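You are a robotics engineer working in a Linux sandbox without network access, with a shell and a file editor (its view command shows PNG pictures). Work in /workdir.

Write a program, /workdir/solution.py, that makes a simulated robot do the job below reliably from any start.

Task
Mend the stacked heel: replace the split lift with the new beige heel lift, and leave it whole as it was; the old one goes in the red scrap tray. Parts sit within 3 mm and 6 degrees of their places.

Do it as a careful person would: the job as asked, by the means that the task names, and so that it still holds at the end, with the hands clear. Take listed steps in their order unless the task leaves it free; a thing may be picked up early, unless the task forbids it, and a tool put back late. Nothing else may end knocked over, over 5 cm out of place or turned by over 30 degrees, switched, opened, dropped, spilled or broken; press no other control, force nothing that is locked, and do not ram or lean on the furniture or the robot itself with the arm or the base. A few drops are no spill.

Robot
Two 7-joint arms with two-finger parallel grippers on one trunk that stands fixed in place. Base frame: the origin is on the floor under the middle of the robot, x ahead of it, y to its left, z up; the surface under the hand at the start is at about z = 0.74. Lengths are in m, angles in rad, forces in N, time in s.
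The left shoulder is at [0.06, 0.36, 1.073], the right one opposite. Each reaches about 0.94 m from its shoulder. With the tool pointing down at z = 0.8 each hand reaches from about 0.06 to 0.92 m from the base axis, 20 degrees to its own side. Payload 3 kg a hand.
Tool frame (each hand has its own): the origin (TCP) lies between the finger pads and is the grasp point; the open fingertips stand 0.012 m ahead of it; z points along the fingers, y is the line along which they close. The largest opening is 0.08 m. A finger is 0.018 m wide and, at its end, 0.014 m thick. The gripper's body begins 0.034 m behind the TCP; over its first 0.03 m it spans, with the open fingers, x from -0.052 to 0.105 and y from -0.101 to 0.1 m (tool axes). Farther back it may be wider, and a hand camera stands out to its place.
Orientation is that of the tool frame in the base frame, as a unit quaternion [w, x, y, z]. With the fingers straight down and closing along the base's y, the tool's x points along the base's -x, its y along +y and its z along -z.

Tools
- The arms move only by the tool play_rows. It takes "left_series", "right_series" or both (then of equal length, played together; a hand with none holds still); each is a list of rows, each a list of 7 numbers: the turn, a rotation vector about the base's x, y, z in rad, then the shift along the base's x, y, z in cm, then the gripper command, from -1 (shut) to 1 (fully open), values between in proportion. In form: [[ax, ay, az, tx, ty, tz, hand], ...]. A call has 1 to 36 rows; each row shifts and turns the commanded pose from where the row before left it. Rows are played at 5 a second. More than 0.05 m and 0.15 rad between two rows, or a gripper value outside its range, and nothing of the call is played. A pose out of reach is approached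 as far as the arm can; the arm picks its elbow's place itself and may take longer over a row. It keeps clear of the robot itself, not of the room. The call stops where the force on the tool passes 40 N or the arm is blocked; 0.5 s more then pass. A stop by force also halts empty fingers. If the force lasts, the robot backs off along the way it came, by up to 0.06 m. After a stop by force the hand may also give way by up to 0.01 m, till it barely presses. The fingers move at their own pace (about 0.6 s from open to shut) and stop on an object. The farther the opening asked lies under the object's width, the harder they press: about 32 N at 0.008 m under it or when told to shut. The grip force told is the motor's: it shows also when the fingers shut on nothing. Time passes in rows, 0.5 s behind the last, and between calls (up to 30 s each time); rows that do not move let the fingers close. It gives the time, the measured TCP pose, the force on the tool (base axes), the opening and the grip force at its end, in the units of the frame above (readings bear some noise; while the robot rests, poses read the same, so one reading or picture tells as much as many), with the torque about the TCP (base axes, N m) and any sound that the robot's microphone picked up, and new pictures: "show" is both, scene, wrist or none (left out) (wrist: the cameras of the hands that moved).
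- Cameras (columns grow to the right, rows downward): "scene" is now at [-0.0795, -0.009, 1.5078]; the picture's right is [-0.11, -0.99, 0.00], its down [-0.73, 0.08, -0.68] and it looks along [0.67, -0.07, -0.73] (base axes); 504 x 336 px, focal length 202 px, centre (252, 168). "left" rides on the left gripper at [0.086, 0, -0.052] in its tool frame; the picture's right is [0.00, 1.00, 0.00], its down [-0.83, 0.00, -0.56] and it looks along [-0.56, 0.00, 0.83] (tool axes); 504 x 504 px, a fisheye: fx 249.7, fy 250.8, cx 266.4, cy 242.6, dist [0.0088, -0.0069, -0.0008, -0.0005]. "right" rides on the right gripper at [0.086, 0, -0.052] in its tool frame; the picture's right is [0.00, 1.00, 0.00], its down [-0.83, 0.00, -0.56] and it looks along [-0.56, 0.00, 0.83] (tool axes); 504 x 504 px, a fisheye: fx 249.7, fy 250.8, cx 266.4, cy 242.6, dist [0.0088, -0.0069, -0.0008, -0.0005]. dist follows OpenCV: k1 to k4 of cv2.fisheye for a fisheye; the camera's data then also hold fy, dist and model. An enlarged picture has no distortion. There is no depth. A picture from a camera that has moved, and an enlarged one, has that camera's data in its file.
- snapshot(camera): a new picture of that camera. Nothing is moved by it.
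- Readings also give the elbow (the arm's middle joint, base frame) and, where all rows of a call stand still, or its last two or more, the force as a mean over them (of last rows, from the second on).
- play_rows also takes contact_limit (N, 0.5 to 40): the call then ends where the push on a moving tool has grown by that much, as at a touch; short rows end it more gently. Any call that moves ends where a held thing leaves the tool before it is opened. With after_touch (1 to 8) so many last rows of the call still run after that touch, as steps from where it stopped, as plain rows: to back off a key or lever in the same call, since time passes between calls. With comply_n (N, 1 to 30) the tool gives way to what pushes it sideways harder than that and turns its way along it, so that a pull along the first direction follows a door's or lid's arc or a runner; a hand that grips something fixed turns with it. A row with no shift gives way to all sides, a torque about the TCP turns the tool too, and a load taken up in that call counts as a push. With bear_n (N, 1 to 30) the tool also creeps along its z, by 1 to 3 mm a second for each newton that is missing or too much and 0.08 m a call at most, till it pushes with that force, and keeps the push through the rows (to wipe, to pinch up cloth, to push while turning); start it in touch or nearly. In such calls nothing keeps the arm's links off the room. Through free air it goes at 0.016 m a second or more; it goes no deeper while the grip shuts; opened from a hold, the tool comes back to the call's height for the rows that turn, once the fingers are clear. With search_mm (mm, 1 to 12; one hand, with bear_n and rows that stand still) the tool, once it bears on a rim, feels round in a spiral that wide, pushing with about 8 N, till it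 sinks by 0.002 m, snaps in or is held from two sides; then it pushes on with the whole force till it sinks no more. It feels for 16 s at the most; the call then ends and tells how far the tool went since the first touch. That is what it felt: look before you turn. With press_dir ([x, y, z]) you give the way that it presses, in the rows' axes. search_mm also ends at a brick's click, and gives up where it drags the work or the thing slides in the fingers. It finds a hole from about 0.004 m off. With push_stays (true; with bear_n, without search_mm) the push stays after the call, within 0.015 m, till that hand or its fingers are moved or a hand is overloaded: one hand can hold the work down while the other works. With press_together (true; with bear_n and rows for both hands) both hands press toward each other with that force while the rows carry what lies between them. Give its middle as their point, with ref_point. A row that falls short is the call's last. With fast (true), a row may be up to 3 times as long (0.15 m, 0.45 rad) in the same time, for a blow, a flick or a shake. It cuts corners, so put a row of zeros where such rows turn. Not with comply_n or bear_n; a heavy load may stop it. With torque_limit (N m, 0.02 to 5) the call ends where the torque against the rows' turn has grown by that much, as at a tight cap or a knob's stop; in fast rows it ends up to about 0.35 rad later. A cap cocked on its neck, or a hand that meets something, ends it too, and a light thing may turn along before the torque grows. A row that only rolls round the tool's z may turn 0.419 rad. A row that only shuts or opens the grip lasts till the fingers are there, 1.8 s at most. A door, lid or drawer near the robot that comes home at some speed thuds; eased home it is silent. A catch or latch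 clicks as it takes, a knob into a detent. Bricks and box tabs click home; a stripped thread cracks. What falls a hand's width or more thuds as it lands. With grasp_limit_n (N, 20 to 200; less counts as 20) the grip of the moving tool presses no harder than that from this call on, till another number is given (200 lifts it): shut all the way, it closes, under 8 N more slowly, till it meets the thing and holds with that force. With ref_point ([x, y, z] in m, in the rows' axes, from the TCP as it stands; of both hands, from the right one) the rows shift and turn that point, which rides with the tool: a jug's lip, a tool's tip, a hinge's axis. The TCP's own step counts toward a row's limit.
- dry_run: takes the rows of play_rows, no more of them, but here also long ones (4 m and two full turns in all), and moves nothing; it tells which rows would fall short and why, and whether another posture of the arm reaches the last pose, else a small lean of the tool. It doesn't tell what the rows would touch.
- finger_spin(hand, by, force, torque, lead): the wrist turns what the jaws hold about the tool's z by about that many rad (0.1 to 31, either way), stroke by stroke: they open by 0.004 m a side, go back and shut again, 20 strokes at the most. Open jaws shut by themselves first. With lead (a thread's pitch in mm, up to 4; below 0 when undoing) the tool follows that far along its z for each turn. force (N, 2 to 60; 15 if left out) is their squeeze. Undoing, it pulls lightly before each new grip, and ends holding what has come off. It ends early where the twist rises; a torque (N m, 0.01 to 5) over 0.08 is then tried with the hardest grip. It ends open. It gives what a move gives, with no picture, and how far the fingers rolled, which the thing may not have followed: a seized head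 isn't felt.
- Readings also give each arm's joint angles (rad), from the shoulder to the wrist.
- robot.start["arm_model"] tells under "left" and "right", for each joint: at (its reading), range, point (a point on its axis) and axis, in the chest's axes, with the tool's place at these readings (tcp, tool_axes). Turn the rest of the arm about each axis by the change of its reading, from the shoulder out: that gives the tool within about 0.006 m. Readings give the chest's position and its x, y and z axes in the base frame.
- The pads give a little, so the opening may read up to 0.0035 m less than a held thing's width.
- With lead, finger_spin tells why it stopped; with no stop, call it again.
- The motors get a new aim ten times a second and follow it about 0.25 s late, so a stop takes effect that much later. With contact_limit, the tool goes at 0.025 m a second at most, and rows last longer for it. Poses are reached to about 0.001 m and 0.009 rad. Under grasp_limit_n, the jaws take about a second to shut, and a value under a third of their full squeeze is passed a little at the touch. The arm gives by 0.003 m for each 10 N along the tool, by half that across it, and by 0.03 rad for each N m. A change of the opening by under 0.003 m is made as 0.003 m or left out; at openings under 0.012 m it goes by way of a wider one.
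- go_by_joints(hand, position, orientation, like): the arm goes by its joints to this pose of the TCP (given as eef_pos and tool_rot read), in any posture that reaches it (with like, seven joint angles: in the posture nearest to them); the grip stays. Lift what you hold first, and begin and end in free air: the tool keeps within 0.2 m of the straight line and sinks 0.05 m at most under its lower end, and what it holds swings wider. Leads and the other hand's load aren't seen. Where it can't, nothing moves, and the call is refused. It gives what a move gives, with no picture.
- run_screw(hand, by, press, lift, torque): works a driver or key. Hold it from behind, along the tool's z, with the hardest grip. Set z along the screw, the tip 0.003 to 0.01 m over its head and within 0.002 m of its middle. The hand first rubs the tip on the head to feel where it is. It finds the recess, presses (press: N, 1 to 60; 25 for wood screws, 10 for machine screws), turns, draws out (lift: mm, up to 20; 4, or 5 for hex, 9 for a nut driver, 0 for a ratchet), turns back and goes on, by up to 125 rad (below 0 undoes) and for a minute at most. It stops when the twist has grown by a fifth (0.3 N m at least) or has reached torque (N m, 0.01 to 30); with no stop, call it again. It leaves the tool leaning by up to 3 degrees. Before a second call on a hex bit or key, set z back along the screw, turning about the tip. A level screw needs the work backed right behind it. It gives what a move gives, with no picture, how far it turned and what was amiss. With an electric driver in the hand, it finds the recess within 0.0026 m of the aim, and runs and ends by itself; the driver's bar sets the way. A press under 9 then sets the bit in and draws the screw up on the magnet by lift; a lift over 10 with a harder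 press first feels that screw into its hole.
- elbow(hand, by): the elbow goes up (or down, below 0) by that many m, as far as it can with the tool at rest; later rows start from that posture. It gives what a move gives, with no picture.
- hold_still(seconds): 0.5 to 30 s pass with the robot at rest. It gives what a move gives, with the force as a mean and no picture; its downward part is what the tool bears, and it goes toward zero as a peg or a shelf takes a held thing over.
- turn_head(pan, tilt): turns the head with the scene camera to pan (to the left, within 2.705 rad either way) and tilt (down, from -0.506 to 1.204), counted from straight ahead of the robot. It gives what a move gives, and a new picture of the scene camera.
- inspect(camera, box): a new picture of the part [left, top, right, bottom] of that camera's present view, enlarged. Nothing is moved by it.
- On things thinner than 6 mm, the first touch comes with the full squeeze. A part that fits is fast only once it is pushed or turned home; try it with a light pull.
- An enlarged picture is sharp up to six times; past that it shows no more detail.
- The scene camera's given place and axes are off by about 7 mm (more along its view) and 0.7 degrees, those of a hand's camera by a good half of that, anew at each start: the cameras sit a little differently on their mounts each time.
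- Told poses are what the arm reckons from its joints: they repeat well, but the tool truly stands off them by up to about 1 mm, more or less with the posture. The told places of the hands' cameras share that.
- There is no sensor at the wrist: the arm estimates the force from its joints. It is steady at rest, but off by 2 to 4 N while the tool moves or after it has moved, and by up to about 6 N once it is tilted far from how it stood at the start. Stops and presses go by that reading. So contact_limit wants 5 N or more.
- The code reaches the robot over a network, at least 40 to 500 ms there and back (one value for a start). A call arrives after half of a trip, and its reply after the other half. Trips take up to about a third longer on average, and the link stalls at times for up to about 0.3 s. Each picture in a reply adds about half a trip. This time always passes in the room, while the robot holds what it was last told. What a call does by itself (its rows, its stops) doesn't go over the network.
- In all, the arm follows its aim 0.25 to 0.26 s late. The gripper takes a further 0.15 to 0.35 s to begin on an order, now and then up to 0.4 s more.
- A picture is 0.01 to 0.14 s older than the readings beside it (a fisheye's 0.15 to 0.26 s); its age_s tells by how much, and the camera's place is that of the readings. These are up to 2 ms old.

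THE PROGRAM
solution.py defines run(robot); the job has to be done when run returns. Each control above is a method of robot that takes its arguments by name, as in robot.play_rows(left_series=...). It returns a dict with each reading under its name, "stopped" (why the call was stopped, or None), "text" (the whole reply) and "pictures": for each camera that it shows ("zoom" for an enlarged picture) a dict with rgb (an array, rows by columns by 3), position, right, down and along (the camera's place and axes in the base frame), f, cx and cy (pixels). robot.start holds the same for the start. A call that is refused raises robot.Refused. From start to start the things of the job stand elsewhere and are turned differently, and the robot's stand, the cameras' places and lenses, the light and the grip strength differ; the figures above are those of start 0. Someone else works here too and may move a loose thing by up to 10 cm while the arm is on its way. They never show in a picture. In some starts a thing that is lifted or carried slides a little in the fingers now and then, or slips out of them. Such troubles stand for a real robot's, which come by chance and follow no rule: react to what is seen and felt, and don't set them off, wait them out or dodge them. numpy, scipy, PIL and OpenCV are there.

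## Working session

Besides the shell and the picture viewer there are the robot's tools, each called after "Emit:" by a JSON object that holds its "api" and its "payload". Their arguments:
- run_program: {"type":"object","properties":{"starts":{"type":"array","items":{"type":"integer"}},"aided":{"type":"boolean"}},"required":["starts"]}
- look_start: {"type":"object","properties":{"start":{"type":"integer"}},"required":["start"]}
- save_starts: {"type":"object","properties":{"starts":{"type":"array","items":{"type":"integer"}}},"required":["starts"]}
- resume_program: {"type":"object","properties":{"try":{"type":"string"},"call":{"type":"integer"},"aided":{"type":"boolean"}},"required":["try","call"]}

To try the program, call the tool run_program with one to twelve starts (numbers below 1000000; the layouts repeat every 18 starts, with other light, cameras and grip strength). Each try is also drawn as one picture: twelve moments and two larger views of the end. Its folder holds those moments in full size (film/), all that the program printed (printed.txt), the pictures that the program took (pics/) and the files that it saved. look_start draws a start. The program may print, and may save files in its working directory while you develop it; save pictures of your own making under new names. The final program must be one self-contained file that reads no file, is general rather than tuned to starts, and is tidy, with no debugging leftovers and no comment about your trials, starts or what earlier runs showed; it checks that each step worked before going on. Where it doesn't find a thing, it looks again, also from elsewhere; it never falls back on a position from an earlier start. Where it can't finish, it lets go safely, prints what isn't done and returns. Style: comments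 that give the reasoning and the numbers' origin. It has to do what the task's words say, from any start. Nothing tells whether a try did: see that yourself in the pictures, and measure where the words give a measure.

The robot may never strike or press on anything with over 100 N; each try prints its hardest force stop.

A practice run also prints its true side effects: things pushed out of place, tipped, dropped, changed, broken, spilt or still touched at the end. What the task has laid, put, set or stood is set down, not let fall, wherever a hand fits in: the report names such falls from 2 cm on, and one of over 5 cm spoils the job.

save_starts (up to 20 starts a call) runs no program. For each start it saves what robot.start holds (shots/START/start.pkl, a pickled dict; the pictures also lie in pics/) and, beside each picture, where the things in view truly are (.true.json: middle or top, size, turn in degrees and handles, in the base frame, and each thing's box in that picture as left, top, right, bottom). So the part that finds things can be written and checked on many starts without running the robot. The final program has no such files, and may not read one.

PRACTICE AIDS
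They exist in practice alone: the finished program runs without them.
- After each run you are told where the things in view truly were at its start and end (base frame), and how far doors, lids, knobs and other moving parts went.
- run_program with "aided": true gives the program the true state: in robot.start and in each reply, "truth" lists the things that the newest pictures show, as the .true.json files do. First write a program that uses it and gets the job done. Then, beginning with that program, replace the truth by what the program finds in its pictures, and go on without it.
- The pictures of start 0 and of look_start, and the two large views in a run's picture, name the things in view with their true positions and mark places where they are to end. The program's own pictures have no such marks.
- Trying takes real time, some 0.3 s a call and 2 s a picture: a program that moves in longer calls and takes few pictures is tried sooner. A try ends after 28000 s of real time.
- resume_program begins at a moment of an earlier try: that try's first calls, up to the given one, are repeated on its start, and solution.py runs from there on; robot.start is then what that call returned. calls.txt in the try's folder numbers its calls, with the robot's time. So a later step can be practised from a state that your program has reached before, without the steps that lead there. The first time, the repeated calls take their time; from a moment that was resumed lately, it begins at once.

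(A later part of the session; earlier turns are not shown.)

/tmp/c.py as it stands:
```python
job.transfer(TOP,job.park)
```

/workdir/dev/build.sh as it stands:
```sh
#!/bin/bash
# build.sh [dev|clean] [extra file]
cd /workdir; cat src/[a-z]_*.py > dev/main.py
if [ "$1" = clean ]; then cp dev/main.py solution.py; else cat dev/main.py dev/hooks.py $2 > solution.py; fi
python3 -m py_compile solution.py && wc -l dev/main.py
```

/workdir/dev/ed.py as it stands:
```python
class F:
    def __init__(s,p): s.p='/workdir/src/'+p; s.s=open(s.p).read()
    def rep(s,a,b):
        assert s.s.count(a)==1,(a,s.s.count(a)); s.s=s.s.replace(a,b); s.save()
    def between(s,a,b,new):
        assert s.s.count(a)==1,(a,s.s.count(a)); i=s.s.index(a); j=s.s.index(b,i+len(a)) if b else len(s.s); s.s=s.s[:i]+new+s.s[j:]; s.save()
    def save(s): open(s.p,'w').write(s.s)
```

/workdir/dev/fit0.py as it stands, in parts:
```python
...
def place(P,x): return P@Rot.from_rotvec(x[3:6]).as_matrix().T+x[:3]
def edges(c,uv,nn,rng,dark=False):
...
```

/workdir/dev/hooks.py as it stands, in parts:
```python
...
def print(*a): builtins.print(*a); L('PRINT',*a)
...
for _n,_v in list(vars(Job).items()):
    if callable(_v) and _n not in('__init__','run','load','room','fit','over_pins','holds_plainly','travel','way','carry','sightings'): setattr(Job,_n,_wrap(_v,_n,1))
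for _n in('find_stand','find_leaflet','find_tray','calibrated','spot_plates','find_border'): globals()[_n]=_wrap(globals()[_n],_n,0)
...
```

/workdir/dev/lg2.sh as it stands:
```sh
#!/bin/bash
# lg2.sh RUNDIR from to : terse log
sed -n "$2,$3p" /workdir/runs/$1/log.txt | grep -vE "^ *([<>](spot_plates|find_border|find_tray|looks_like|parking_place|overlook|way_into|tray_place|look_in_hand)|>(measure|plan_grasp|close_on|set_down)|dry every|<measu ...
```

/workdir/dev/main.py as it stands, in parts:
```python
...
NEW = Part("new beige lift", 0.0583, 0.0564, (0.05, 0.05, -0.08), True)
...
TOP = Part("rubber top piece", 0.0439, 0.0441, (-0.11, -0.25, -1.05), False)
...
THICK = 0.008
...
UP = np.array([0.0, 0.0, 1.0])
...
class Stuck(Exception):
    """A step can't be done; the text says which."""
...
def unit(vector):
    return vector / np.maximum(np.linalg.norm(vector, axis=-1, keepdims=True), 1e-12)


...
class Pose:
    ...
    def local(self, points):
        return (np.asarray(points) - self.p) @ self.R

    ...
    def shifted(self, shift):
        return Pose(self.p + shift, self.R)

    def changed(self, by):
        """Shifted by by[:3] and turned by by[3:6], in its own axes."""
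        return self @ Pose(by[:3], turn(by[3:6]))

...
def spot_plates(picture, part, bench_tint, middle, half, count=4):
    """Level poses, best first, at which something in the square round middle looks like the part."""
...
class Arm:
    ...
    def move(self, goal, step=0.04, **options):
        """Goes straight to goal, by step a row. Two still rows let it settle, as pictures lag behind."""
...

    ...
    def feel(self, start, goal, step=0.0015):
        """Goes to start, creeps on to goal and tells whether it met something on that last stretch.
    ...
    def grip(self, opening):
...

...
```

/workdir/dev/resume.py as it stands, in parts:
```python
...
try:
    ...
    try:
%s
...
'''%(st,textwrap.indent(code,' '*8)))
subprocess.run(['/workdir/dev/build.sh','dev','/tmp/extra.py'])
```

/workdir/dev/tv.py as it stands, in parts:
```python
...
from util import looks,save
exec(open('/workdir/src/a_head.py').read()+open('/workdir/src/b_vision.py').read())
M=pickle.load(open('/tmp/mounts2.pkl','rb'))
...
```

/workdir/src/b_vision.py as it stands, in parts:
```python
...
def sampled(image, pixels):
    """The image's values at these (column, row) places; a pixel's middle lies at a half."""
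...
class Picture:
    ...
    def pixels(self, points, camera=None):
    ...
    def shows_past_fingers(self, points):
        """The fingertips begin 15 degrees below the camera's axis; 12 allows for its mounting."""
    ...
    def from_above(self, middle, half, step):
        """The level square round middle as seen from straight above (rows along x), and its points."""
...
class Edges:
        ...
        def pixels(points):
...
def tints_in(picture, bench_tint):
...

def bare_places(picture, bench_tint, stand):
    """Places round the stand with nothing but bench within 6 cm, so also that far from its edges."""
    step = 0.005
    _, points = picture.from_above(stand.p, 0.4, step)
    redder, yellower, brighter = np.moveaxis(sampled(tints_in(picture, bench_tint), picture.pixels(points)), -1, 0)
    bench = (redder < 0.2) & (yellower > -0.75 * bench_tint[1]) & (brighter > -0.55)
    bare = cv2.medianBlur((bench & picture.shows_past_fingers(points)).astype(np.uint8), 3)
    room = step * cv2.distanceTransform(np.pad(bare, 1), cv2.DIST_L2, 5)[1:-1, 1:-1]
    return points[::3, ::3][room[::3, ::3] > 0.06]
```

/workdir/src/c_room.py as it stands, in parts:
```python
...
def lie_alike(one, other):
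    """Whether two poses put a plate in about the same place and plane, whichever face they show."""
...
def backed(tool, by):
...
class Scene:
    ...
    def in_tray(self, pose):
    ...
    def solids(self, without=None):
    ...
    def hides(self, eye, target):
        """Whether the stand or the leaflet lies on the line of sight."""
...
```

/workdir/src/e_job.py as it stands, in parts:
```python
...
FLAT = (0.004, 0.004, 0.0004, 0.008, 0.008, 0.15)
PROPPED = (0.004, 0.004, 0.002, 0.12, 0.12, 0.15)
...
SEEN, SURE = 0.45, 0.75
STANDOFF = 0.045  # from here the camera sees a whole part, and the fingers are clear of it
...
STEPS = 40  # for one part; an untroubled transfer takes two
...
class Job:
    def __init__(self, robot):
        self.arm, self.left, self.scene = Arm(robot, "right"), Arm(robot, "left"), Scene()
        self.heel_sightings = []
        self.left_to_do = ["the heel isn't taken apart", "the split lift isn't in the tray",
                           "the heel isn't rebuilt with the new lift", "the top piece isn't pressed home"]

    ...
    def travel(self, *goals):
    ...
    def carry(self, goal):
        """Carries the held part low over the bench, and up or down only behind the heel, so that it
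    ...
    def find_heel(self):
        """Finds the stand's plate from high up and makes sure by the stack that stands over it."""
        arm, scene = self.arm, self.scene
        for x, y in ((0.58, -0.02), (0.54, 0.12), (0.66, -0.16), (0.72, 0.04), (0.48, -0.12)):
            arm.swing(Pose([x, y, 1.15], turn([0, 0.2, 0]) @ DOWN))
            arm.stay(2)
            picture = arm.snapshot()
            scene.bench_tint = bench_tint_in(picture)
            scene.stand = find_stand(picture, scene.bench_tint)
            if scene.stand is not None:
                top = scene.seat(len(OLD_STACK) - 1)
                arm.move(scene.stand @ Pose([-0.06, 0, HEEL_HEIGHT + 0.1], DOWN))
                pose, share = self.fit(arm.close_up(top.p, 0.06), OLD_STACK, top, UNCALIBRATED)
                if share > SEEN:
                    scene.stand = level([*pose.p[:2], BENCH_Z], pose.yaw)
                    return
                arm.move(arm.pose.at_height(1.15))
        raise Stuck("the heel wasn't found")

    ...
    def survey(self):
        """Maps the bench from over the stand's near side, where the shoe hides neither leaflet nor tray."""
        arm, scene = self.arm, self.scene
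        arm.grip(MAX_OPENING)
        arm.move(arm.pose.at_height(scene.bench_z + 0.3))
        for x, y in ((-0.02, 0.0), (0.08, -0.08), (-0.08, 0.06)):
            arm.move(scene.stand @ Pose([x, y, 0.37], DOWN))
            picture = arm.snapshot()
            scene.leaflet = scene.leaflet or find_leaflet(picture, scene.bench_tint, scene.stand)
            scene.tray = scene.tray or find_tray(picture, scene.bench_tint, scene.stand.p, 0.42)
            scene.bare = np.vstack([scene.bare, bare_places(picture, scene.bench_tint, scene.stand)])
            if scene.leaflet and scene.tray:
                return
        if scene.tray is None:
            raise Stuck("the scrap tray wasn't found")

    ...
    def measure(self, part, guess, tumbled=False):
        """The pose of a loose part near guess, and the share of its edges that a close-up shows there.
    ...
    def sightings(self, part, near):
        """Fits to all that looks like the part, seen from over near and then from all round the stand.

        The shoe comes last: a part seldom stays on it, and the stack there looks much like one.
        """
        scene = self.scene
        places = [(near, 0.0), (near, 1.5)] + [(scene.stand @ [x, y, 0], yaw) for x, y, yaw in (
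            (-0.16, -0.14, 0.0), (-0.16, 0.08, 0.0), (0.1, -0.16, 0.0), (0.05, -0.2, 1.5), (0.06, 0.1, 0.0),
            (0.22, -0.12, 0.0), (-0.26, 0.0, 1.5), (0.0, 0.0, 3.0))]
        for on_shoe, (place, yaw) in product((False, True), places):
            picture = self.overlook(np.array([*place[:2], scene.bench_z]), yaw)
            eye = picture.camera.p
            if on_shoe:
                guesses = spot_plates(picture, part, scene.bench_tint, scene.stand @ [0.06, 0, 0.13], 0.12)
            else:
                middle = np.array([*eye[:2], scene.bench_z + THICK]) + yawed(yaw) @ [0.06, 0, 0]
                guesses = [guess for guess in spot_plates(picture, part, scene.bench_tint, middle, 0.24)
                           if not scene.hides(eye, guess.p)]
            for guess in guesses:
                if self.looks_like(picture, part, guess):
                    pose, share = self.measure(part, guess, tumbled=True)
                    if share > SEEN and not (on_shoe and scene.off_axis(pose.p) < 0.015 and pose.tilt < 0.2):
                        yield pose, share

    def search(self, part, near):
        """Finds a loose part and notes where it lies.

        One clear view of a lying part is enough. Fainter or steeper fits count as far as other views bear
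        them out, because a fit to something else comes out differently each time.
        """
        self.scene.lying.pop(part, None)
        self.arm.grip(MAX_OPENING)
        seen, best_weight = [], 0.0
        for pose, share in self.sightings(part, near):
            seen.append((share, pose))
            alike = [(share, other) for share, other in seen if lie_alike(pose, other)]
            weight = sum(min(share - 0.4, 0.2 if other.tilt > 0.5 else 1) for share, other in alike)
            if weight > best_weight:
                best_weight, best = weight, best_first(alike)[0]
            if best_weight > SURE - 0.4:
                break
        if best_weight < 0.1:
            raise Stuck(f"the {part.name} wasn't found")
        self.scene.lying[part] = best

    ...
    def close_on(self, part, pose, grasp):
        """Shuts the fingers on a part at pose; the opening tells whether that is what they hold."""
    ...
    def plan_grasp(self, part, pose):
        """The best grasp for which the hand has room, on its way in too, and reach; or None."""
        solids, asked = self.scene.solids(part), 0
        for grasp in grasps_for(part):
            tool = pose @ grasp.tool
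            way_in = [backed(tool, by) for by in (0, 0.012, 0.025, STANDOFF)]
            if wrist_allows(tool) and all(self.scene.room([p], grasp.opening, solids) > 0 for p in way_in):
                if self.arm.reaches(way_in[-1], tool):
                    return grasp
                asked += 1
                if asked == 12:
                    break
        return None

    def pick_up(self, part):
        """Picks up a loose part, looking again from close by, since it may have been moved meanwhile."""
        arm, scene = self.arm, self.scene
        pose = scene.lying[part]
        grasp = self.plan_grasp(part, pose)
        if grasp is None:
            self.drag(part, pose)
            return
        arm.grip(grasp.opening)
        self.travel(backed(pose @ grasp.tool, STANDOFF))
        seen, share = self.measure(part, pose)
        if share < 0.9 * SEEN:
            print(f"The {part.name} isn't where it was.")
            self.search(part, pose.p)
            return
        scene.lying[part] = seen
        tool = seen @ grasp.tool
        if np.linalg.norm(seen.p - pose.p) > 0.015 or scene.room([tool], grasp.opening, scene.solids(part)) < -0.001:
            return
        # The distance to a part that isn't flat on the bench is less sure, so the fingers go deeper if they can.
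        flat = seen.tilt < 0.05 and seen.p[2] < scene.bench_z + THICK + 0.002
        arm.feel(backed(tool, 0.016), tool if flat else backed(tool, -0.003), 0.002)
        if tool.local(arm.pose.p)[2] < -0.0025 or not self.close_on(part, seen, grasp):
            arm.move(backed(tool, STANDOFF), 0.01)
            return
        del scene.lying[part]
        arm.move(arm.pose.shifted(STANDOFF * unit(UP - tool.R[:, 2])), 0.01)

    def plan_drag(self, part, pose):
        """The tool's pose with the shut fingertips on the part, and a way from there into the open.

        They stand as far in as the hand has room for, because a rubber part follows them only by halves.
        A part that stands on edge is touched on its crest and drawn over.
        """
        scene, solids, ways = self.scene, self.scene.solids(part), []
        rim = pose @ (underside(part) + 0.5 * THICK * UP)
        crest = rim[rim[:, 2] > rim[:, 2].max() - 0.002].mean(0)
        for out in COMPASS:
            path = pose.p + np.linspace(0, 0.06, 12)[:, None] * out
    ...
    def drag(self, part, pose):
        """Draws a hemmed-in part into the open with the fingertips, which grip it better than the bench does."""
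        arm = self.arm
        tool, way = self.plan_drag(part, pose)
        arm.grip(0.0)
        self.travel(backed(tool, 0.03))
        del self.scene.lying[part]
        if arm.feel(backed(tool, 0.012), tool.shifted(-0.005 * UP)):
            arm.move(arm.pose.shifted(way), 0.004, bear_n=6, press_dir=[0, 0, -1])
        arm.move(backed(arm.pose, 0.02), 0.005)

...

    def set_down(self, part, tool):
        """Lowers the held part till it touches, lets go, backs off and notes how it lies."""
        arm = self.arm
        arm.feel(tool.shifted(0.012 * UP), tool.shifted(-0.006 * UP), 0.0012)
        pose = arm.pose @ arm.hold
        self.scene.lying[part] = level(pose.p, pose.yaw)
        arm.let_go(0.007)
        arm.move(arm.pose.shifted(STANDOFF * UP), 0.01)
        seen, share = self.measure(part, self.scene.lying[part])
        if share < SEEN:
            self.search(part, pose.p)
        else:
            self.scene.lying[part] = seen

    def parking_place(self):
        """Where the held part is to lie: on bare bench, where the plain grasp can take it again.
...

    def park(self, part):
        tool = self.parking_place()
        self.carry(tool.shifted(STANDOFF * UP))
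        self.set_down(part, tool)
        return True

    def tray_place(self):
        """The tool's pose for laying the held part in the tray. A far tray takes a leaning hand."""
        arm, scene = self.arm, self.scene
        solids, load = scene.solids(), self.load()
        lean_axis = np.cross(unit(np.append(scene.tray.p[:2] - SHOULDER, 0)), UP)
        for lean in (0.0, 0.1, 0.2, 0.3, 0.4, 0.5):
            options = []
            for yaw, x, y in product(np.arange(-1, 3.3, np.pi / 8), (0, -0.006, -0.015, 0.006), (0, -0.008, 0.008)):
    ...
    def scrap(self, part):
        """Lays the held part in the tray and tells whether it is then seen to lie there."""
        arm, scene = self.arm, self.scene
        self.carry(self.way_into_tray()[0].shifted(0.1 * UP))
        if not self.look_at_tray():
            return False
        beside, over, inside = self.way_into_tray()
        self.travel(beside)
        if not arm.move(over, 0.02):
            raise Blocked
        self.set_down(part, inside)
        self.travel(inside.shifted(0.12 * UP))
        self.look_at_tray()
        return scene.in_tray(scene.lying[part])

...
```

```bash
cd /workdir; dev/lg2.sh 035_start18 1 200 150 | grep -v "^ *#.* 1 T"
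```

```text
>transfer TOP 
 >recover TOP
 #3 6 T(.459 .019 .965 y-0 t0) w.000 F [-1.2, 0.8, -0.4] 
 >search TOP [.459 .019 .935]
 #5 4 T(.500 .019 .979 y0 t0) w.079 F [-0.3, 0.6, -0.7] 
 FIT001 TOP 1 ['FLAT'] P(.446 -.040 .747 y11.3 t0.0) q0.21 err [ 0.6 7.3 -18.2] yaw 17.3 tt 90
 FIT002 TOP 1 ['FLAT'] P(.446 -.040 .748 y15.2 t0.0) q0.24 err [ 0.7 7.6 -17.7] yaw 21.2 tt 90
 FIT003 TOP 1 ['PROPPED'] P(.447 -.044 .762 y-98.7 t90.0) q0.72 err [ 0.7 -0.4 -0. ] yaw -92.7 tt 90
 FIT004 TOP 1 ['PROPPED'] P(.447 -.044 .761 y-99.3 t90.1) q0.72 err [ 0.9 -0.6 -0.9] yaw -93.3 tt 90
 FIT005 TOP 1 ['FLAT'] P(.539 -.013 .747 y69.4 t0.0) q0.25 err [ 93.8 35. -18.2] yaw 75.4 tt 90
 FIT006 TOP 1 ['FLAT'] P(.535 -.010 .759 y63.9 t0.0) q0.34 err [89.5 37.1 -6.2] yaw 69.9 tt 90
 FIT007 TOP 1 ['PROPPED'] P(.537 .018 .771 y5.3 t21.1) q0.45 err [90.3 65.4 5.8] yaw 11.3 tt 90
 FIT008 TOP 1 ['PROPPED'] P(.537 .018 .770 y5.7 t19.5) q0.43 err [91. 65.5 4.2] yaw 11.7 tt 90
 #9 14 T(.463 .061 .979 y86 t0) w.079 F [0.3, 0.6, -0.8] 
 FIT009 TOP 1 ['FLAT'] P(.553 .017 .747 y5.9 t0.0) q0.31 err [107.6 65.8 -18.2] yaw 11.9 tt 90
 FIT010 TOP 1 ['FLAT'] P(.548 .016 .759 y7.0 t0.0) q0.35 err [102.5 64.5 -6.2] yaw 13.0 tt 90
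 FIT011 TOP 1 ['PROPPED'] P(.544 .016 .771 y2.4 t21.0) q0.35 err [97.2 64.6 5.8] yaw 8.4 tt 90
 FIT012 TOP 1 ['PROPPED'] P(.544 .015 .770 y3.0 t16.6) q0.33 err [97.9 64.6 4.3] yaw 9.0 tt 90
 FIT013 TOP 1 ['FLAT'] P(.218 -.003 .747 y90.8 t0.0) q0.48 err [-227.3 44.3 -18.2] yaw 96.8 tt 90
 FIT014 TOP 1 ['FLAT'] P(.219 -.003 .748 y91.1 t0.0) q0.47 err [-226.8 44.4 -17.7] yaw 97.1 tt 90
 FIT015 TOP 1 ['PROPPED'] P(.226 -.003 .757 y2.3 t29.2) q0.64 err [-221.3 44.1 -8. ] yaw 8.3 tt 90
 FIT016 TOP 1 ['PROPPED'] P(.227 -.003 .759 y2.6 t30.5) q0.67 err [-220.2 44. -6.4] yaw 8.6 tt 90
 FIT017 TOP 1 ['FLAT'] P(.218 -.104 .747 y-93.5 t0.0) q0.34 err [-227.1 -56.4 -18.2] yaw -87.5 tt 90
 FIT018 TOP 1 ['FLAT'] P(.219 -.104 .748 y-93.5 t0.0) q0.32 err [-226.7 -56.2 -17.7] yaw -87.5 tt 90
 FIT019 TOP 1 ['PROPPED'] P(.240 -.111 .763 y110.0 t37.7) q0.54 err [-203.4 -63.5 -2.2] yaw 116.0 tt 90
 FIT020 TOP 1 ['PROPPED'] P(.241 -.112 .764 y105.9 t37.3) q0.37 err [-201.9 -64.8 -0.3] yaw 111.9 tt 90
 FIT021 TOP 1 ['FLAT'] P(.220 .134 .747 y-171.9 t0.0) q0.28 err [-225.7 182.8 -18.2] yaw -165.9 tt 90
 FIT022 TOP 1 ['FLAT'] P(.220 .134 .748 y-172.3 t0.0) q0.28 err [-225.3 182.5 -17.7] yaw -166.3 tt 90
 FIT023 TOP 1 ['PROPPED'] P(.231 .115 .762 y-9.8 t32.1) q0.50 err [-216.5 165.2 -2.6] yaw -3.8 tt 90
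 FIT024 TOP 1 ['PROPPED'] P(.231 .118 .763 y-10.1 t31.7) q0.43 err [-215.7 168.1 -1.7] yaw -4.1 tt 90
 #15 14 T(.449 -.120 .979 y-0 t0) w.079 F [0.2, 0.7, 0.4] 
 FIT025 TOP 1 ['FLAT'] P(.620 .022 .747 y165.5 t0.0) q0.30 err [174.2 70. -18.2] yaw 171.5 tt 90
 FIT026 TOP 1 ['FLAT'] P(.610 .015 .759 y166.0 t0.0) q0.24 err [164.1 63.5 -6.2] yaw 172.0 tt 90
 FIT027 TOP 1 ['PROPPED'] P(.593 .012 .769 y-100.9 t24.4) q0.44 err [149. 59.8 3.9] yaw -94.9 tt 90
 FIT028 TOP 1 ['PROPPED'] P(.594 .012 .768 y-100.3 t22.5) q0.40 err [149.6 60.1 2.7] yaw -94.3 tt 90
 FIT029 TOP 1 ['FLAT'] P(.561 .018 .747 y15.7 t0.0) q0.43 err [115. 66.7 -18.2] yaw 21.7 tt 90
 FIT030 TOP 1 ['FLAT'] P(.560 .014 .759 y13.9 t0.0) q0.39 err [114.9 62.9 -6.1] yaw 19.9 tt 90
 FIT031 TOP 1 ['PROPPED'] P(.559 .010 .768 y15.2 t21.0) q0.41 err [111.8 58.1 2.7] yaw 21.2 tt 90
 FIT032 TOP 1 ['PROPPED'] P(.560 .010 .768 y16.0 t15.9) q0.41 err [113.7 57.9 2.4] yaw 22.0 tt 90
 #19 10 T(.450 .099 .979 y0 t0) w.079 F [0.4, 1.1, 0.7] 
 FIT033 TOP 1 ['FLAT'] P(.550 .028 .747 y1.9 t0.0) q0.32 err [104.6 76. -18.3] yaw 7.9 tt 90
 FIT034 TOP 1 ['FLAT'] P(.545 .030 .759 y-1.2 t0.0) q0.31 err [99.6 78.4 -6.2] yaw 4.8 tt 90
 FIT035 TOP 1 ['PROPPED'] P(.552 .034 .770 y84.6 t31.9) q0.59 err [104. 83. 5.5] yaw 90.6 tt 90
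 FIT036 TOP 1 ['PROPPED'] P(.552 .034 .770 y84.9 t31.0) q0.57 err [104.5 83.2 5.3] yaw 90.9 tt 90
 FIT037 TOP 1 ['FLAT'] P(.620 .037 .747 y-158.2 t0.0) q0.34 err [174.3 85.2 -18.2] yaw -152.2 tt 90
 FIT038 TOP 1 ['FLAT'] P(.608 .039 .759 y-152.9 t0.0) q0.27 err [162.9 87.3 -6.2] yaw -146.9 tt 90
 FIT039 TOP 1 ['PROPPED'] P(.590 .037 .769 y102.3 t33.4) q0.41 err [146.2 87. 4.3] yaw 108.3 tt 90
 FIT040 TOP 1 ['PROPPED'] P(.589 .038 .770 y103.8 t31.9) q0.40 err [145.2 87.3 5.3] yaw 109.8 tt 90
 FIT041 TOP 1 ['FLAT'] P(.450 -.059 .747 y-65.4 t0.0) q0.23 err [ 4.5 -11.6 -18.2] yaw -59.4 tt 90
 FIT042 TOP 1 ['FLAT'] P(.450 -.059 .748 y-66.6 t0.0) q0.22 err [ 4.4 -11.4 -17.7] yaw -60.6 tt 90
 FIT043 TOP 1 ['PROPPED'] P(.447 -.045 .760 y-6.9 t90.2) q0.92 err [ 0.7 -1.4 -1.8] yaw -0.9 tt 90
 FIT044 TOP 1 ['PROPPED'] P(.447 -.045 .760 y-6.9 t90.2) q0.91 err [ 0.6 -1.1 -1.4] yaw -0.9 tt 90
 >pick_up TOP
 >drag TOP P(.447 -.045 .760 y-6.9 t90.2)
 >plan_drag TOP P(.447 -.045 .760 y-6.9 t90.2)
 <plan_drag (T(.454 -.050 .794 y0 t0), [-0.023 -.055 0. ])
 #26 10 T(.453 -.050 .824 y-0 t0) w.000 F [0.0, 0.3, 0.7] 
 #27 5 T(.454 -.049 .805 y-0 t1) w.000 F [-0.5, 0.7, -0.4] 
 #28 15 CL T(.454 -.049 .796 y-0 t0) w.000 F [0.3, 0.8, 3.0] touch12
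 #29 17 {'bear_n': 6, 'press_dir': [0, 0, -1]} T(.431 -.106 .773 y-0 t0) w.000 F [-1.0, -0.5, -0.3] 
 #30 7 T(.431 -.106 .793 y-0 t0) w.000 F [-1.5, 0.7, -1.0] 
 >recover TOP
 #31 6 T(.431 -.106 .823 y-0 t0) w.000 F [-1.6, 0.5, -1.2] 
 >search TOP [ .431 -0.106 .793]
 #33 8 T(.470 -.105 .979 y-0 t0) w.079 F [-0.3, 1.2, -1.9] 
 FIT045 TOP 1 ['FLAT'] P(.440 -.074 .747 y-11.9 t0.0) q0.73 err [-0.4 -1.1 -0.2] yaw 0.1 tt 180
 FIT046 TOP 1 ['FLAT'] P(.440 -.074 .748 y-11.9 t0.0) q0.76 err [-0.5 -1.1 0.3] yaw 0.1 tt 180
 >pick_up TOP
 <plan_grasp G(T(.000 .000 .006 y0 t0) o0.056)
 #38 9 T(.441 -.074 .799 y-12 t0) w.055 F [-1.4, 1.4, -0.6] 
 FIT047 TOP 1 ['FLAT'] P(.440 -.073 .747 y-12.1 t0.1) q0.95 err [-0.2 -0.9 -0.3] yaw -0.1 tt 180
 #40 6 T(.441 -.073 .770 y-12 t0) w.055 F [-1.2, 0.5, 0.0] 
 #41 12 CL T(.440 -.073 .753 y-12 t0) w.055 F [-0.3, 1.2, -0.2] 
 <close_on True
 #43 7 T(.441 -.073 .798 y-12 t0) w.041 F [0.3, 0.6, -1.0] 
 >park TOP
 #44 4 T(.424 -.094 .799 y0 t0) w.041 F [-0.5, 0.6, -1.0] 
 #45 7 T(.425 -.094 .765 y0 t0) w.041 F [-0.9, 0.6, 1.2] 
 #46 19 CL T(.425 -.096 .753 y0 t0) w.041 F [-0.9, 0.4, -0.1] touch15
 #48 7 T(.424 -.095 .798 y0 t0) w.048 F [-0.4, -0.2, 0.0] 
 FIT048 TOP 1 ['FLAT'] P(.425 -.096 .747 y-0.1 t0.1) q0.95
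 <park True
END calls 49 t 163.4
```

```bash
cd /workdir; cat > /tmp/e3.py <<'E'
import sys; sys.path.insert(0,'/workdir/dev')
from ed import F
f=F('e_job.py')
f.rep('''                guesses = [guess for guess in spot_plates(picture, part, scene.bench_tint, middle, 0.24)
                           if not scene.hides(eye, guess.p)]
''','''                guesses = [guess for guess in spot_plates(picture, part, scene.bench_tint, middle, 0.24)
                           if guess.p[0] > 0.27 and not scene.hides(eye, guess.p)]  # nearer is the robot's own foot
''')
E
python3 /tmp/e3.py; cat > dev/lg3.sh <<'E'
#!/bin/bash
# lg3.sh RUNDIR from to : like lg2 but only the outcome of each measure
sed -n "$2,$3p" /workdir/runs/$1/log.txt | grep -vE "^ *([<>](spot_plates|find_border|find_tray|looks_like|parking_place|overlook|way_into|tray_place|look_in_hand)|>(measure|plan_grasp|plan_drag|close_on|set_down)|dry every|FIT.*(FLAT|PROPPED)|#[0-9]* t[0-9.]* r 1 |<measure .*, 0\.[0-3])" | sed 's/J \[[^]]*\]//; s/ J  */ /; s/  */ /g; s/{.contact_limit.: 6}/CL/; s/STOP stopped in row \([0-9]*\) (right hand): the force on the tool changed.*/touch\1/; s/true tilt/tt/; s/ tint.*//; s/STOP stopped in row/STOP/; s/(right hand)://; s/; the commanded.*//; s/ t[0-9]*\.[0-9] r / /; s/rubber top piece/TOP/; s/new beige lift/NEW/; s/ lift//; s/0\.\([0-9]\{3\}\)[0-9]/.\1/g; s/ F \[[^]]*\]//' | cut -c1-${4:-120}
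E
chmod +x dev/lg3.sh; echo "job.transfer(RED,job.park)" > /tmp/c.py; dev/resume.py 034_start22 73 /tmp/c.py
```

```text
1540 dev/main.py
```

Emit:
{"api": "resume_program", "payload": {"try": "034_start22", "call": 73, "aided": true}}

```text
start 22: the program ran to its end; ended at 231 s after 44 calls; force stops 0; side effects: none; picture: runs/036_start22/film.png
truly, at the start (base frame, m): heel lift middle [0.505, 0.011, 0.744], turned -20.0 degrees; heel lift middle [0.62, 0.07, 0.852], turned 0.0 degrees; heel lift middle [0.62, 0.07, 0.86], turned 0.0 degrees; heel lift middle [0.62, 0.07, 0.868], turned 0.0 degrees; rubber top piece middle [0.62, 0.07, 0.876], turned 0.0 degrees; split lift middle [0.62, 0.07, 0.844], turned 0.0 degrees; red scrap tray top [0.84, -0.08, 0.744], turned 0.0 degrees; heel leaflet middle [0.706, 0.334, 0.873], turned -12.0 degrees
truly, at the end (base frame, m): heel lift middle [0.461, -0.018, 0.744], turned -19.0 degrees; heel lift middle [0.62, 0.07, 0.852], turned 0.0 degrees; heel lift middle [0.62, 0.071, 0.86], turned 0.0 degrees; heel lift middle [0.429, -0.045, 0.749], turned 0.0 degrees; rubber top piece middle [0.459, 0.18, 0.744], turned 0.0 degrees; split lift middle [0.62, 0.07, 0.844], turned 0.0 degrees; red scrap tray top [0.84, -0.08, 0.744], turned 0.0 degrees; scrap tray middle [0.84, -0.08, 0.755], turned 0.0 degrees
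```

```bash
cd /workdir; dev/lg3.sh 036_start22 1 400; echo "job.transfer(TOP,job.park)" > /tmp/c.py; dev/resume.py 034_start23 44 /tmp/c.py
```

```text
>transfer red 
 >recover red
 #3 6 T(.509 .069 .965 y0 t0) w.000 
 >search red [.509 .068 .935]
 #5 4 T(.549 .068 .979 y0 t0) w.079 
 <measure (P(.539 .071 .763 y125.1 t67.4), .559)
 #8 14 T(.512 .107 .979 y86 t0) w.079 
 #10 14 T(.500 -.071 .979 y-0 t0) w.079 
 <measure (P(.539 .066 .766 y-75.1 t86.9), .462)
 #13 10 T(.498 .148 .979 y-0 t0) w.079 
 <measure (P(.536 .076 .762 y118.9 t89.0), .743)
 #16 14 T(.751 -.093 .979 y0 t0) w.079 
 <measure (P(.540 .068 .763 y-61.9 t90.4), .592)
 >pick_up red
 >drag red P(.536 .076 .762 y118.9 t89.0)
 <plan_drag (T(.537 .062 .801 y-45 t20), [-0.023 .055 0. ])
 #21 14 T(.532 .072 .829 y-45 t20) w.000 
 #22 5 T(.535 .066 .812 y-45 t20) w.000 
 #23 15 CL T(.536 .064 .802 y-45 t20) w.000 touch12
 #24 18 {'bear_n': 6, 'press_dir': [0, 0, -1]} T(.513 .120 .773 y-45 t20) w.000 
 #25 6 T(.510 .126 .792 y-45 t20) w.000 
 >recover red
 #26 6 T(.511 .126 .822 y-45 t20) w.000 
 >search red [.510 .126 .792]
 #28 11 T(.551 .126 .979 y0 t0) w.079 
 <measure (P(.531 .088 .747 y-60.5 t0.0), .874)
 >pick_up red
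 <plan_grasp G(T(.000 .001 .007 y90 t11) o0.058)
 #33 9 T(.523 .085 .799 y29 t12) w.057 
 <measure (P(.530 .088 .747 y-60.8 t0.0), .882)
 #35 6 T(.528 .087 .771 y29 t12) w.057 
 #36 12 CL T(.531 .088 .755 y29 t11) w.057 
 <close_on True
 #38 7 T(.527 .087 .800 y29 t11) w.046 
 >park red
 #39 12 T(.430 -.044 .801 y90 t11) w.046 
 #40 7 T(.429 -.045 .766 y90 t11) w.046 
 #41 19 CL T(.429 -.044 .763 y90 t12) w.046 touch8
 #43 7 T(.429 -.044 .808 y90 t12) w.052 
 <measure (P(.427 -.045 .752 y1.1 t12.6), .788)
 <park True
END calls 44 t 230.8
1540 dev/main.py
```

Emit:
{"api": "resume_program", "payload": {"try": "034_start23", "call": 44, "aided": true}}

```text
start 23: the program ran to its end; ended at 703 s after 317 calls; force stops 0; side effects: none; picture: runs/037_start23/film.png
truly, at the start (base frame, m): heel lift middle [0.467, -0.049, 0.744], turned 123.0 degrees; heel lift middle [0.57, 0.02, 0.852], turned 0.0 degrees; heel lift middle [0.57, 0.02, 0.86], turned 0.0 degrees; heel lift middle [0.57, 0.02, 0.868], turned 0.0 degrees; rubber top piece middle [0.57, 0.02, 0.876], turned 0.0 degrees; split lift middle [0.57, 0.02, 0.844], turned 0.0 degrees; red scrap tray top [0.79, -0.13, 0.744], turned 0.0 degrees; heel leaflet middle [0.515, 0.233, 0.873], turned 10.0 degrees
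truly, at the end (base frame, m): heel lift middle [0.467, -0.049, 0.744], turned 123.0 degrees; heel lift middle [0.57, 0.02, 0.852], turned 0.0 degrees; heel lift middle [0.57, 0.02, 0.86], turned 0.0 degrees; heel lift middle [0.57, 0.02, 0.868], turned 0.0 degrees; rubber top piece middle [0.541, 0.03, 0.773], turned 8.0 degrees; split lift middle [0.57, 0.02, 0.844], turned 0.0 degrees; red scrap tray top [0.79, -0.13, 0.744], turned 0.0 degrees; heel leaflet middle [0.515, 0.233, 0.873], turned 10.0 degrees; scrap tray middle [0.79, -0.13, 0.755], turned 0.0 degrees; left footbed middle [0.995, 0.018, 0.745], turned 0.0 degrees
The rubber top piece isn't where it was.
The rubber top piece isn't where it was.
rag(part, pose)
    ~~~~~~~~~^^^^^^^^^^^^
  File "solution.py", line 1620, in g
    try: r=f(*a,**k)
           ~^^^^^^^^
  File "solution.py", line 1299, in drag
    tool, way = self.plan_drag(part, pose)
                ~~~~~~~~~~~~~~^^^^^^^^^^^^
  File "solution.py", line 1620, in g
    try: r=f(*a,**k)
           ~^^^^^^^^
  File "solution.py", line 1294, in plan_drag
    raise Stuck(f"there is no room to take the {part.name}")
<run_path>.Stuck: there is no room to take the rubber top piece
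```

```bash
cd /workdir; dev/lg3.sh 037_start23 1 900 | head -70
```

```text
>transfer TOP 
 >recover TOP
 #3 6 T(.459 .019 .964 y0 t0) w.000 
 >search TOP [.458 .019 .934]
 #5 4 T(.498 .020 .980 y0 t0) w.079 
 <measure (P(.539 .027 .772 y12.2 t42.8), .586)
 #8 14 T(.461 .059 .979 y86 t0) w.079 
 <measure (P(.540 .028 .775 y15.7 t59.6), .560)
 #11 14 T(.449 -.120 .979 y0 t0) w.079 
 <measure (P(.480 -.262 .747 y90.1 t0.0), .491)
 <measure (P(.435 -.261 .748 y0.2 t0.0), .500)
 <measure (P(.535 .013 .759 y1.6 t0.0), .479)
 #16 10 T(.449 .099 .979 y0 t0) w.079 
 <measure (P(.544 .025 .767 y1.2 t22.7), .543)
 <measure (P(.607 .040 .759 y-157.9 t0.0), .432)
 #20 14 T(.709 -.140 .979 y0 t0) w.079 
 <measure (P(.616 .021 .747 y-91.0 t0.0), .513)
 <measure (P(.669 -.258 .752 y179.0 t12.3), .661)
 <measure (P(.625 -.258 .753 y0.8 t18.2), .697)
 #25 14 T(.622 -.140 .979 y86 t1) w.079 
 <measure (P(.529 .058 .747 y-6.2 t0.0), .462)
 <measure (P(.616 .025 .759 y-166.9 t0.0), .422)
 #29 14 T(.641 .097 .979 y0 t0) w.079 
 <measure (P(.543 .052 .759 y179.9 t0.0), .623)
 #32 11 T(.761 -.122 .980 y0 t0) w.079 
 <measure (P(.662 -.257 .753 y1.3 t17.8), .688)
 >pick_up TOP
 <plan_grasp G(T(-.001 .000 .009 y0 t11) o0.056)
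 #37 10 T(.661 -.242 .807 y-0 t16) w.056 
 <measure (P(.660 -.261 .747 y1.1 t0.0), .432)
 #39 7 T(.662 -.261 .773 y1 t11) w.056 
 #40 11 CL T(.660 -.261 .757 y1 t12) w.056 
 <close_on False
 #43 7 T(.668 -.260 .801 y1 t11) w.056 
 >pick_up TOP
 <plan_grasp G(T(.000 .000 .006 y0 t0) o0.056)
 #46 4 T(.660 -.261 .798 y1 t0) w.056 
 <measure (P(.662 -.268 .748 y-1.0 t0.0), .540)
 #48 6 T(.662 -.267 .769 y-1 t0) w.056 
 #49 11 CL T(.662 -.268 .754 y-1 t0) w.056 
 <close_on False
 #52 7 T(.662 -.268 .799 y-1 t0) w.056 
 >pick_up TOP
 <plan_grasp G(T(.000 .000 .006 y0 t0) o0.056)
 #55 3 T(.662 -.268 .799 y-1 t0) w.056 
 <measure (P(.660 -.269 .747 y-0.5 t0.0), .558)
 #57 6 T(.659 -.269 .769 y-1 t0) w.056 
 #58 11 CL T(.659 -.270 .753 y-1 t0) w.056 
 <close_on False
 #61 7 T(.660 -.269 .798 y-0 t0) w.056 
 >pick_up TOP
 <plan_grasp G(T(.000 .000 .006 y0 t0) o0.056)
 #64 3 T(.660 -.269 .799 y-1 t0) w.056 
 <measure (P(.663 -.270 .748 y-0.2 t0.0), .513)
 #66 6 T(.663 -.270 .770 y-0 t0) w.056 
 #67 11 CL T(.662 -.270 .754 y-0 t0) w.056 
 <close_on False
 #70 7 T(.662 -.270 .798 y0 t0) w.056 
 >pick_up TOP
 <plan_grasp G(T(.000 .000 .006 y0 t0) o0.056)
 #73 3 T(.663 -.269 .799 y0 t0) w.056 
 <measure (P(.660 -.270 .749 y0.1 t6.3), .500)
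 #75 6 T(.659 -.272 .771 y0 t7) w.056 
 #76 13 CL T(.660 -.271 .753 y0 t6) w.056 
 <close_on False
 #79 7 T(.658 -.275 .801 y0 t6) w.055 
 >pick_up TOP
 <plan_grasp G(T(-.001 .000 .007 y0 t11) o0.056)
 #82 4 T(.665 -.276 .800 y1 t11) w.055 
 <measure (P(.654 -.273 .750 y-4.1 t9.0), .451)
```

```bash
cd /workdir; cat > /tmp/e4.py <<'E'
import sys; sys.path.insert(0,'/workdir/dev')
from ed import F
f=F('b_vision.py')
f.between('def bare_places(',None,'''def bare_places(picture, bench_tint, middle, within):
    """Places round middle with nothing but bench within some distance, so also that far from its edges."""
    step = 0.005
    _, points = picture.from_above(middle, 0.4, step)
    redder, yellower, brighter = np.moveaxis(sampled(tints_in(picture, bench_tint), picture.pixels(points)), -1, 0)
    bench = (redder < 0.2) & (yellower > -0.75 * bench_tint[1]) & (brighter > -0.55)
    bare = cv2.medianBlur((bench & picture.shows_past_fingers(points)).astype(np.uint8), 3)
    room = step * cv2.distanceTransform(np.pad(bare, 1), cv2.DIST_L2, 5)[1:-1, 1:-1]
    return points[::3, ::3][room[::3, ::3] > within]


def lies_among(place, places):
    if len(places) < 3:
        return False
    return cv2.pointPolygonTest(cv2.convexHull(places[:, :2].astype(np.float32)), place[:2].tolist(), False) >= 0
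''')
f=F('e_job.py')
f.rep("bare_places(picture, scene.bench_tint, scene.stand)]","bare_places(picture, scene.bench_tint, scene.stand.p, 0.06)]")
f.rep('''                guesses = [guess for guess in spot_plates(picture, part, scene.bench_tint, middle, 0.24)
                           if guess.p[0] > 0.27 and not scene.hides(eye, guess.p)]  # nearer is the robot's own foot
''','''                bench = bare_places(picture, scene.bench_tint, middle - THICK * UP, 0.012)
                guesses = [guess for guess in spot_plates(picture, part, scene.bench_tint, middle, 0.24)
                           if lies_among(guess.p, bench) and not scene.hides(eye, guess.p)]
''')
f.rep('''        them out, because a fit to something else comes out differently each time.
''','''        them out, because a fit to something else comes out differently each time. A place where the hand
        has come away empty needs more proof.
''')
f.rep('''            if weight > best_weight:
''','''            weight -= 0.15 * self.misses_at(pose)
            if weight > best_weight:
''')
f.rep('''        self.heel_sightings = []
''','''        self.heel_sightings = []
        self.misses = []  # poses at which the part now in work was not got hold of
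''')
f.rep('''        arm, scene = self.arm, self.scene
        for _ in range(STEPS):
''','''        arm, scene = self.arm, self.scene
        self.misses = []
        for _ in range(STEPS):
''')
f.between('    def pick_up(self, part):','    def plan_drag(','''    def misses_at(self, pose):
        return sum(lie_alike(pose, miss) for miss in self.misses)

    def pick_up(self, part):
        """Picks up a loose part, or first draws it into the open where it can't be taken as it lies."""
        scene = self.scene
        pose = scene.lying[part]
        misses = self.misses_at(pose)
        if misses > 4:
            raise Stuck(f"the {part.name} can't be taken from where it lies")
        grasp = self.plan_grasp(part, pose)
        stroke = self.plan_drag(part, pose) if grasp is None or misses == 2 else None
        if stroke:
            self.drag(*stroke)
        elif grasp and self.grasp(part, grasp):
            return
        self.misses.append(pose)
        self.search(part, pose.p)
        if self.misses_at(scene.lying[part]):  # it is still there, so another part may have come into the way
            for other, last in list(scene.lying.items()):
                with suppress(Stuck):
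                    if other is not part and not scene.in_tray(last):
                        self.search(other, last.p)

    def grasp(self, part, grasp):
        """Goes for a loose part, looking again from close by since it may have been moved meanwhile.

        Tells whether it is now held, or seen so far off that the grasp has to be planned anew.
        """
        arm, scene = self.arm, self.scene
        pose = scene.lying[part]
        arm.grip(grasp.opening)
        self.travel(backed(pose @ grasp.tool, STANDOFF))
        seen, share = self.measure(part, pose)
        if share < 0.9 * SEEN:
            print(f"The {part.name} isn't where it was.")
            return False
        scene.lying[part] = seen
        tool = seen @ grasp.tool
        if np.linalg.norm(seen.p - pose.p) > 0.015 or scene.room([tool], grasp.opening, scene.solids(part)) < -0.001:
            return True
        # The distance to a part that isn't flat on the bench is less sure, so the fingers go deeper if they can.
        flat = seen.tilt < 0.05 and seen.p[2] < scene.bench_z + THICK + 0.002
        arm.feel(backed(tool, 0.016), tool if flat else backed(tool, -0.003), 0.002)
        if tool.local(arm.pose.p)[2] < -0.0025 or not self.close_on(part, seen, grasp):
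            arm.move(backed(tool, STANDOFF), 0.01)
            return False
        del scene.lying[part]
        arm.move(arm.pose.shifted(STANDOFF * unit(UP - tool.R[:, 2])), 0.01)
        return True

''')
f.rep('''and a way from there into the open.
''','''and a way from there into the open; or None.
''')
f.rep('''        raise Stuck(f"there is no room to take the {part.name}")

    def drag(self, part, pose):''','''        return None

    def drag(self, tool, way):''')
f.rep('''        tool, way = self.plan_drag(part, pose)
''','')
f.rep('''        del self.scene.lying[part]
        if arm.feel(backed(tool, 0.012)''','''        if arm.feel(backed(tool, 0.012)''')
f.rep('''    def set_down(self, part, tool):
        """Lowers the held part till it touches, lets go, backs off and notes how it lies."""
        arm = self.arm
        arm.feel(tool.shifted(0.012 * UP), tool.shifted(-0.006 * UP), 0.0012)
        pose = arm.pose @ arm.hold
''','''    def lower(self, tool):
        """Lowers the held part till it touches, and tells whether the hand then is about as low as tool."""
        self.arm.feel(tool.shifted(0.014 * UP), tool.shifted(-0.006 * UP), 0.0012)
        return self.arm.pose.p[2] < tool.p[2] + 0.6 * THICK

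    def leave(self, part):
        """Lets go of the part that was set down, backs off and notes how it lies."""
        arm = self.arm
        pose = arm.pose @ arm.hold
''')
f.rep('''    def park(self, part):
        tool = self.parking_place()
        self.carry(tool.shifted(STANDOFF * UP))
        self.set_down(part, tool)
        return True
''','''    def park(self, part):
        """Sets the held part down on the bench; elsewhere, if something has come to lie at the first place."""
        arm, scene = self.arm, self.scene
        for first in (True, False):
            tool = self.parking_place()
            self.carry(tool.shifted(STANDOFF * UP))
            if self.lower(tool) or not first:
                break
            arm.move(tool.shifted(STANDOFF * UP), 0.01)
            scene.bare = scene.bare[np.linalg.norm(scene.bare - tool @ arm.hold.p, axis=1) > 0.07]
        self.leave(part)
        return True
''')
f.rep('''        self.set_down(part, inside)
''','''        self.lower(inside)
        self.leave(part)
''')
E
python3 /tmp/e4.py; sed -i "s/'carry','sightings')/'carry','sightings','misses_at','lower','leave')/" dev/hooks.py; sed -i 's/|close_on|set_down)/|close_on|set_down|grasp)/' dev/lg3.sh; dev/resume.py 034_start23 44 /tmp/c.py
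```

```text
1583 dev/main.py
```

Emit:
{"api": "resume_program", "payload": {"try": "034_start23", "call": 44, "aided": true}}

```text
start 23: the program ran to its end; ended at 6297 s after 2598 calls; force stops 0; side effects: none; picture: runs/038_start23/film.png
truly, at the start (base frame, m): heel lift middle [0.467, -0.049, 0.744], turned 123.0 degrees; heel lift middle [0.57, 0.02, 0.852], turned 0.0 degrees; heel lift middle [0.57, 0.02, 0.86], turned 0.0 degrees; heel lift middle [0.57, 0.02, 0.868], turned 0.0 degrees; rubber top piece middle [0.57, 0.02, 0.876], turned 0.0 degrees; split lift middle [0.57, 0.02, 0.844], turned 0.0 degrees; red scrap tray top [0.79, -0.13, 0.744], turned 0.0 degrees; heel leaflet middle [0.515, 0.233, 0.873], turned 10.0 degrees
truly, at the end (base frame, m): heel lift middle [0.467, -0.049, 0.744], turned 123.0 degrees; heel lift middle [0.57, 0.02, 0.852], turned 0.0 degrees; heel lift middle [0.57, 0.02, 0.86], turned 0.0 degrees; heel lift middle [0.57, 0.02, 0.868], turned 0.0 degrees; rubber top piece middle [0.541, 0.03, 0.773], turned 8.0 degrees; split lift middle [0.57, 0.02, 0.844], turned 0.0 degrees; red scrap tray top [0.79, -0.13, 0.744], turned 0.0 degrees; heel leaflet middle [0.515, 0.233, 0.873], turned 10.0 degrees; scrap tray middle [0.79, -0.13, 0.755], turned 0.0 degrees
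The rubber top piece isn't where it was.
The rubber top piece isn't where it was.
The rubber top piece isn't where it was.
The rubber top piece isn't where it was.
The rubber top piece isn't where it was.
The rubber top piece isn't where it was.
The rubber top piece isn't where it was.
The rubber top piece isn't where it was.
The rubber top piece isn't where it was.
The rubber top piece isn't where it was.
The rubber top piece isn't where it was.
The rubber top piece isn't where it was.
Traceback (most recent call last):
  File "solution.py", line 1684, in run
    job.transfer(TOP,job.park)
    ~~~~~~~~~~~~^^^^^^^^^^^^^^
  File "solution.py", line 1663, in g
    try: r=f(*a,**k)
           ~^^^^^^^^
  File "solution.py", line 1182, in transfer
    raise Stuck(f"the {part.name} couldn't be brought to its place")
<run_path>.Stuck: the rubber top piece couldn't be brought to its place
```

```bash
cd /workdir; dev/lg3.sh 038_start23 1 3000 | grep -v " .979 y\| .980 y" | head -60
```

```text
>transfer TOP 
 >recover TOP
 #3 6 T(.459 .019 .964 y0 t0) w.000 
 >search TOP [.458 .019 .934]
 <measure (P(.540 .027 .773 y15.4 t44.4), .517)
 <measure (P(.540 .027 .774 y16.0 t59.7), .525)
 <measure (P(.546 .018 .747 y-86.7 t0.0), .558)
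 #14 10 T(.448 .099 .978 y0 t0) w.079 
 <measure (P(.543 .025 .769 y4.1 t27.1), .541)
 <measure (P(.607 .039 .759 y-154.3 t0.0), .424)
 <measure (P(.619 .006 .773 y108.3 t50.6), .537)
 <measure (P(.536 .024 .773 y-24.2 t44.1), .504)
 <measure (P(.614 .004 .773 y89.6 t57.7), .475)
 <measure (P(.543 .052 .759 y179.9 t0.0), .600)
 <measure (P(.538 .033 .774 y-14.9 t66.3), .894)
 <measure (P(.512 .013 .869 y0.2 t0.0), .500)
 <measure (P(.487 -.039 .879 y117.5 t41.5), .462)
 <measure (P(.502 -.031 .869 y179.7 t0.1), .475)
 <measure (P(.489 -.044 .870 y141.4 t94.7), .488)
 <measure (P(.495 .057 .869 y117.2 t39.7), .467)
 <measure (P(.471 .067 .892 y67.5 t84.4), .543)
 <measure (P(.589 -.057 .869 y-179.9 t0.0), .469)
 <measure (P(.615 -.057 .869 y95.6 t0.0), .554)
 <measure (P(.579 -.066 .863 y11.7 t16.8), .443)
 <measure (P(.579 -.067 .864 y12.2 t14.0), .438)
 <measure (P(.562 .067 .872 y-84.4 t83.9), .568)
 <measure (P(.562 .068 .879 y-83.0 t85.8), .550)
 <measure (P(.562 -.108 .876 y-172.8 t83.8), .426)
 <measure (P(.570 -.096 .883 y-159.2 t106.0), .606)
 <measure (P(.638 -.048 .873 y103.6 t99.1), .522)
 <measure (P(.437 .009 .894 y-117.9 t54.3), .587)
 >pick_up TOP
 >search TOP [.562 .067 .872]
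 <measure (P(.542 .031 .776 y66.6 t63.4), .542)
 <measure (P(.531 .029 .781 y169.9 t57.5), .584)
 <measure (P(.544 .025 .768 y3.1 t23.7), .508)
 <measure (P(.616 .016 .759 y-91.7 t0.0), .532)
 <measure (P(.614 .008 .771 y0.1 t37.6), .623)
 <measure (P(.535 .023 .772 y-22.5 t42.2), .528)
 <measure (P(.541 .051 .747 y-180.0 t0.0), .588)
 <measure (P(.538 .033 .774 y-15.0 t66.3), .849)
 <measure (P(.539 .052 .869 y-43.3 t0.0), .470)
 <measure (P(.544 .032 .869 y180.0 t0.0), .611)
 <measure (P(.633 .150 .853 y113.1 t94.0), .504)
 <measure (P(.471 -.044 .888 y95.7 t50.0), .412)
 <measure (P(.499 -.038 .860 y140.2 t98.7), .581)
 <measure (P(.492 -.035 .871 y107.7 t37.5), .541)
 <measure (P(.471 .067 .891 y67.3 t83.4), .551)
 <measure (P(.479 .056 .874 y2.9 t50.4), .478)
 <measure (P(.589 -.056 .869 y-179.8 t0.0), .478)
 <measure (P(.615 -.057 .869 y105.7 t0.0), .554)
 <measure (P(.580 -.066 .863 y13.9 t15.6), .521)
 <measure (P(.605 -.093 .883 y7.4 t101.3), .558)
 <measure (P(.556 .066 .876 y-47.9 t85.7), .605)
 <measure (P(.561 -.119 .870 y95.8 t42.6), .512)
 <measure (P(.565 .067 .873 y-172.3 t86.0), .556)
 <measure (P(.563 -.092 .885 y96.2 t102.8), .581)
 <measure (P(.636 -.049 .869 y-90.8 t0.0), .462)
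 <measure (P(.637 -.050 .879 y90.7 t88.4), .504)
 <measure (P(.438 .010 .887 y-31.8 t56.0), .491)
```

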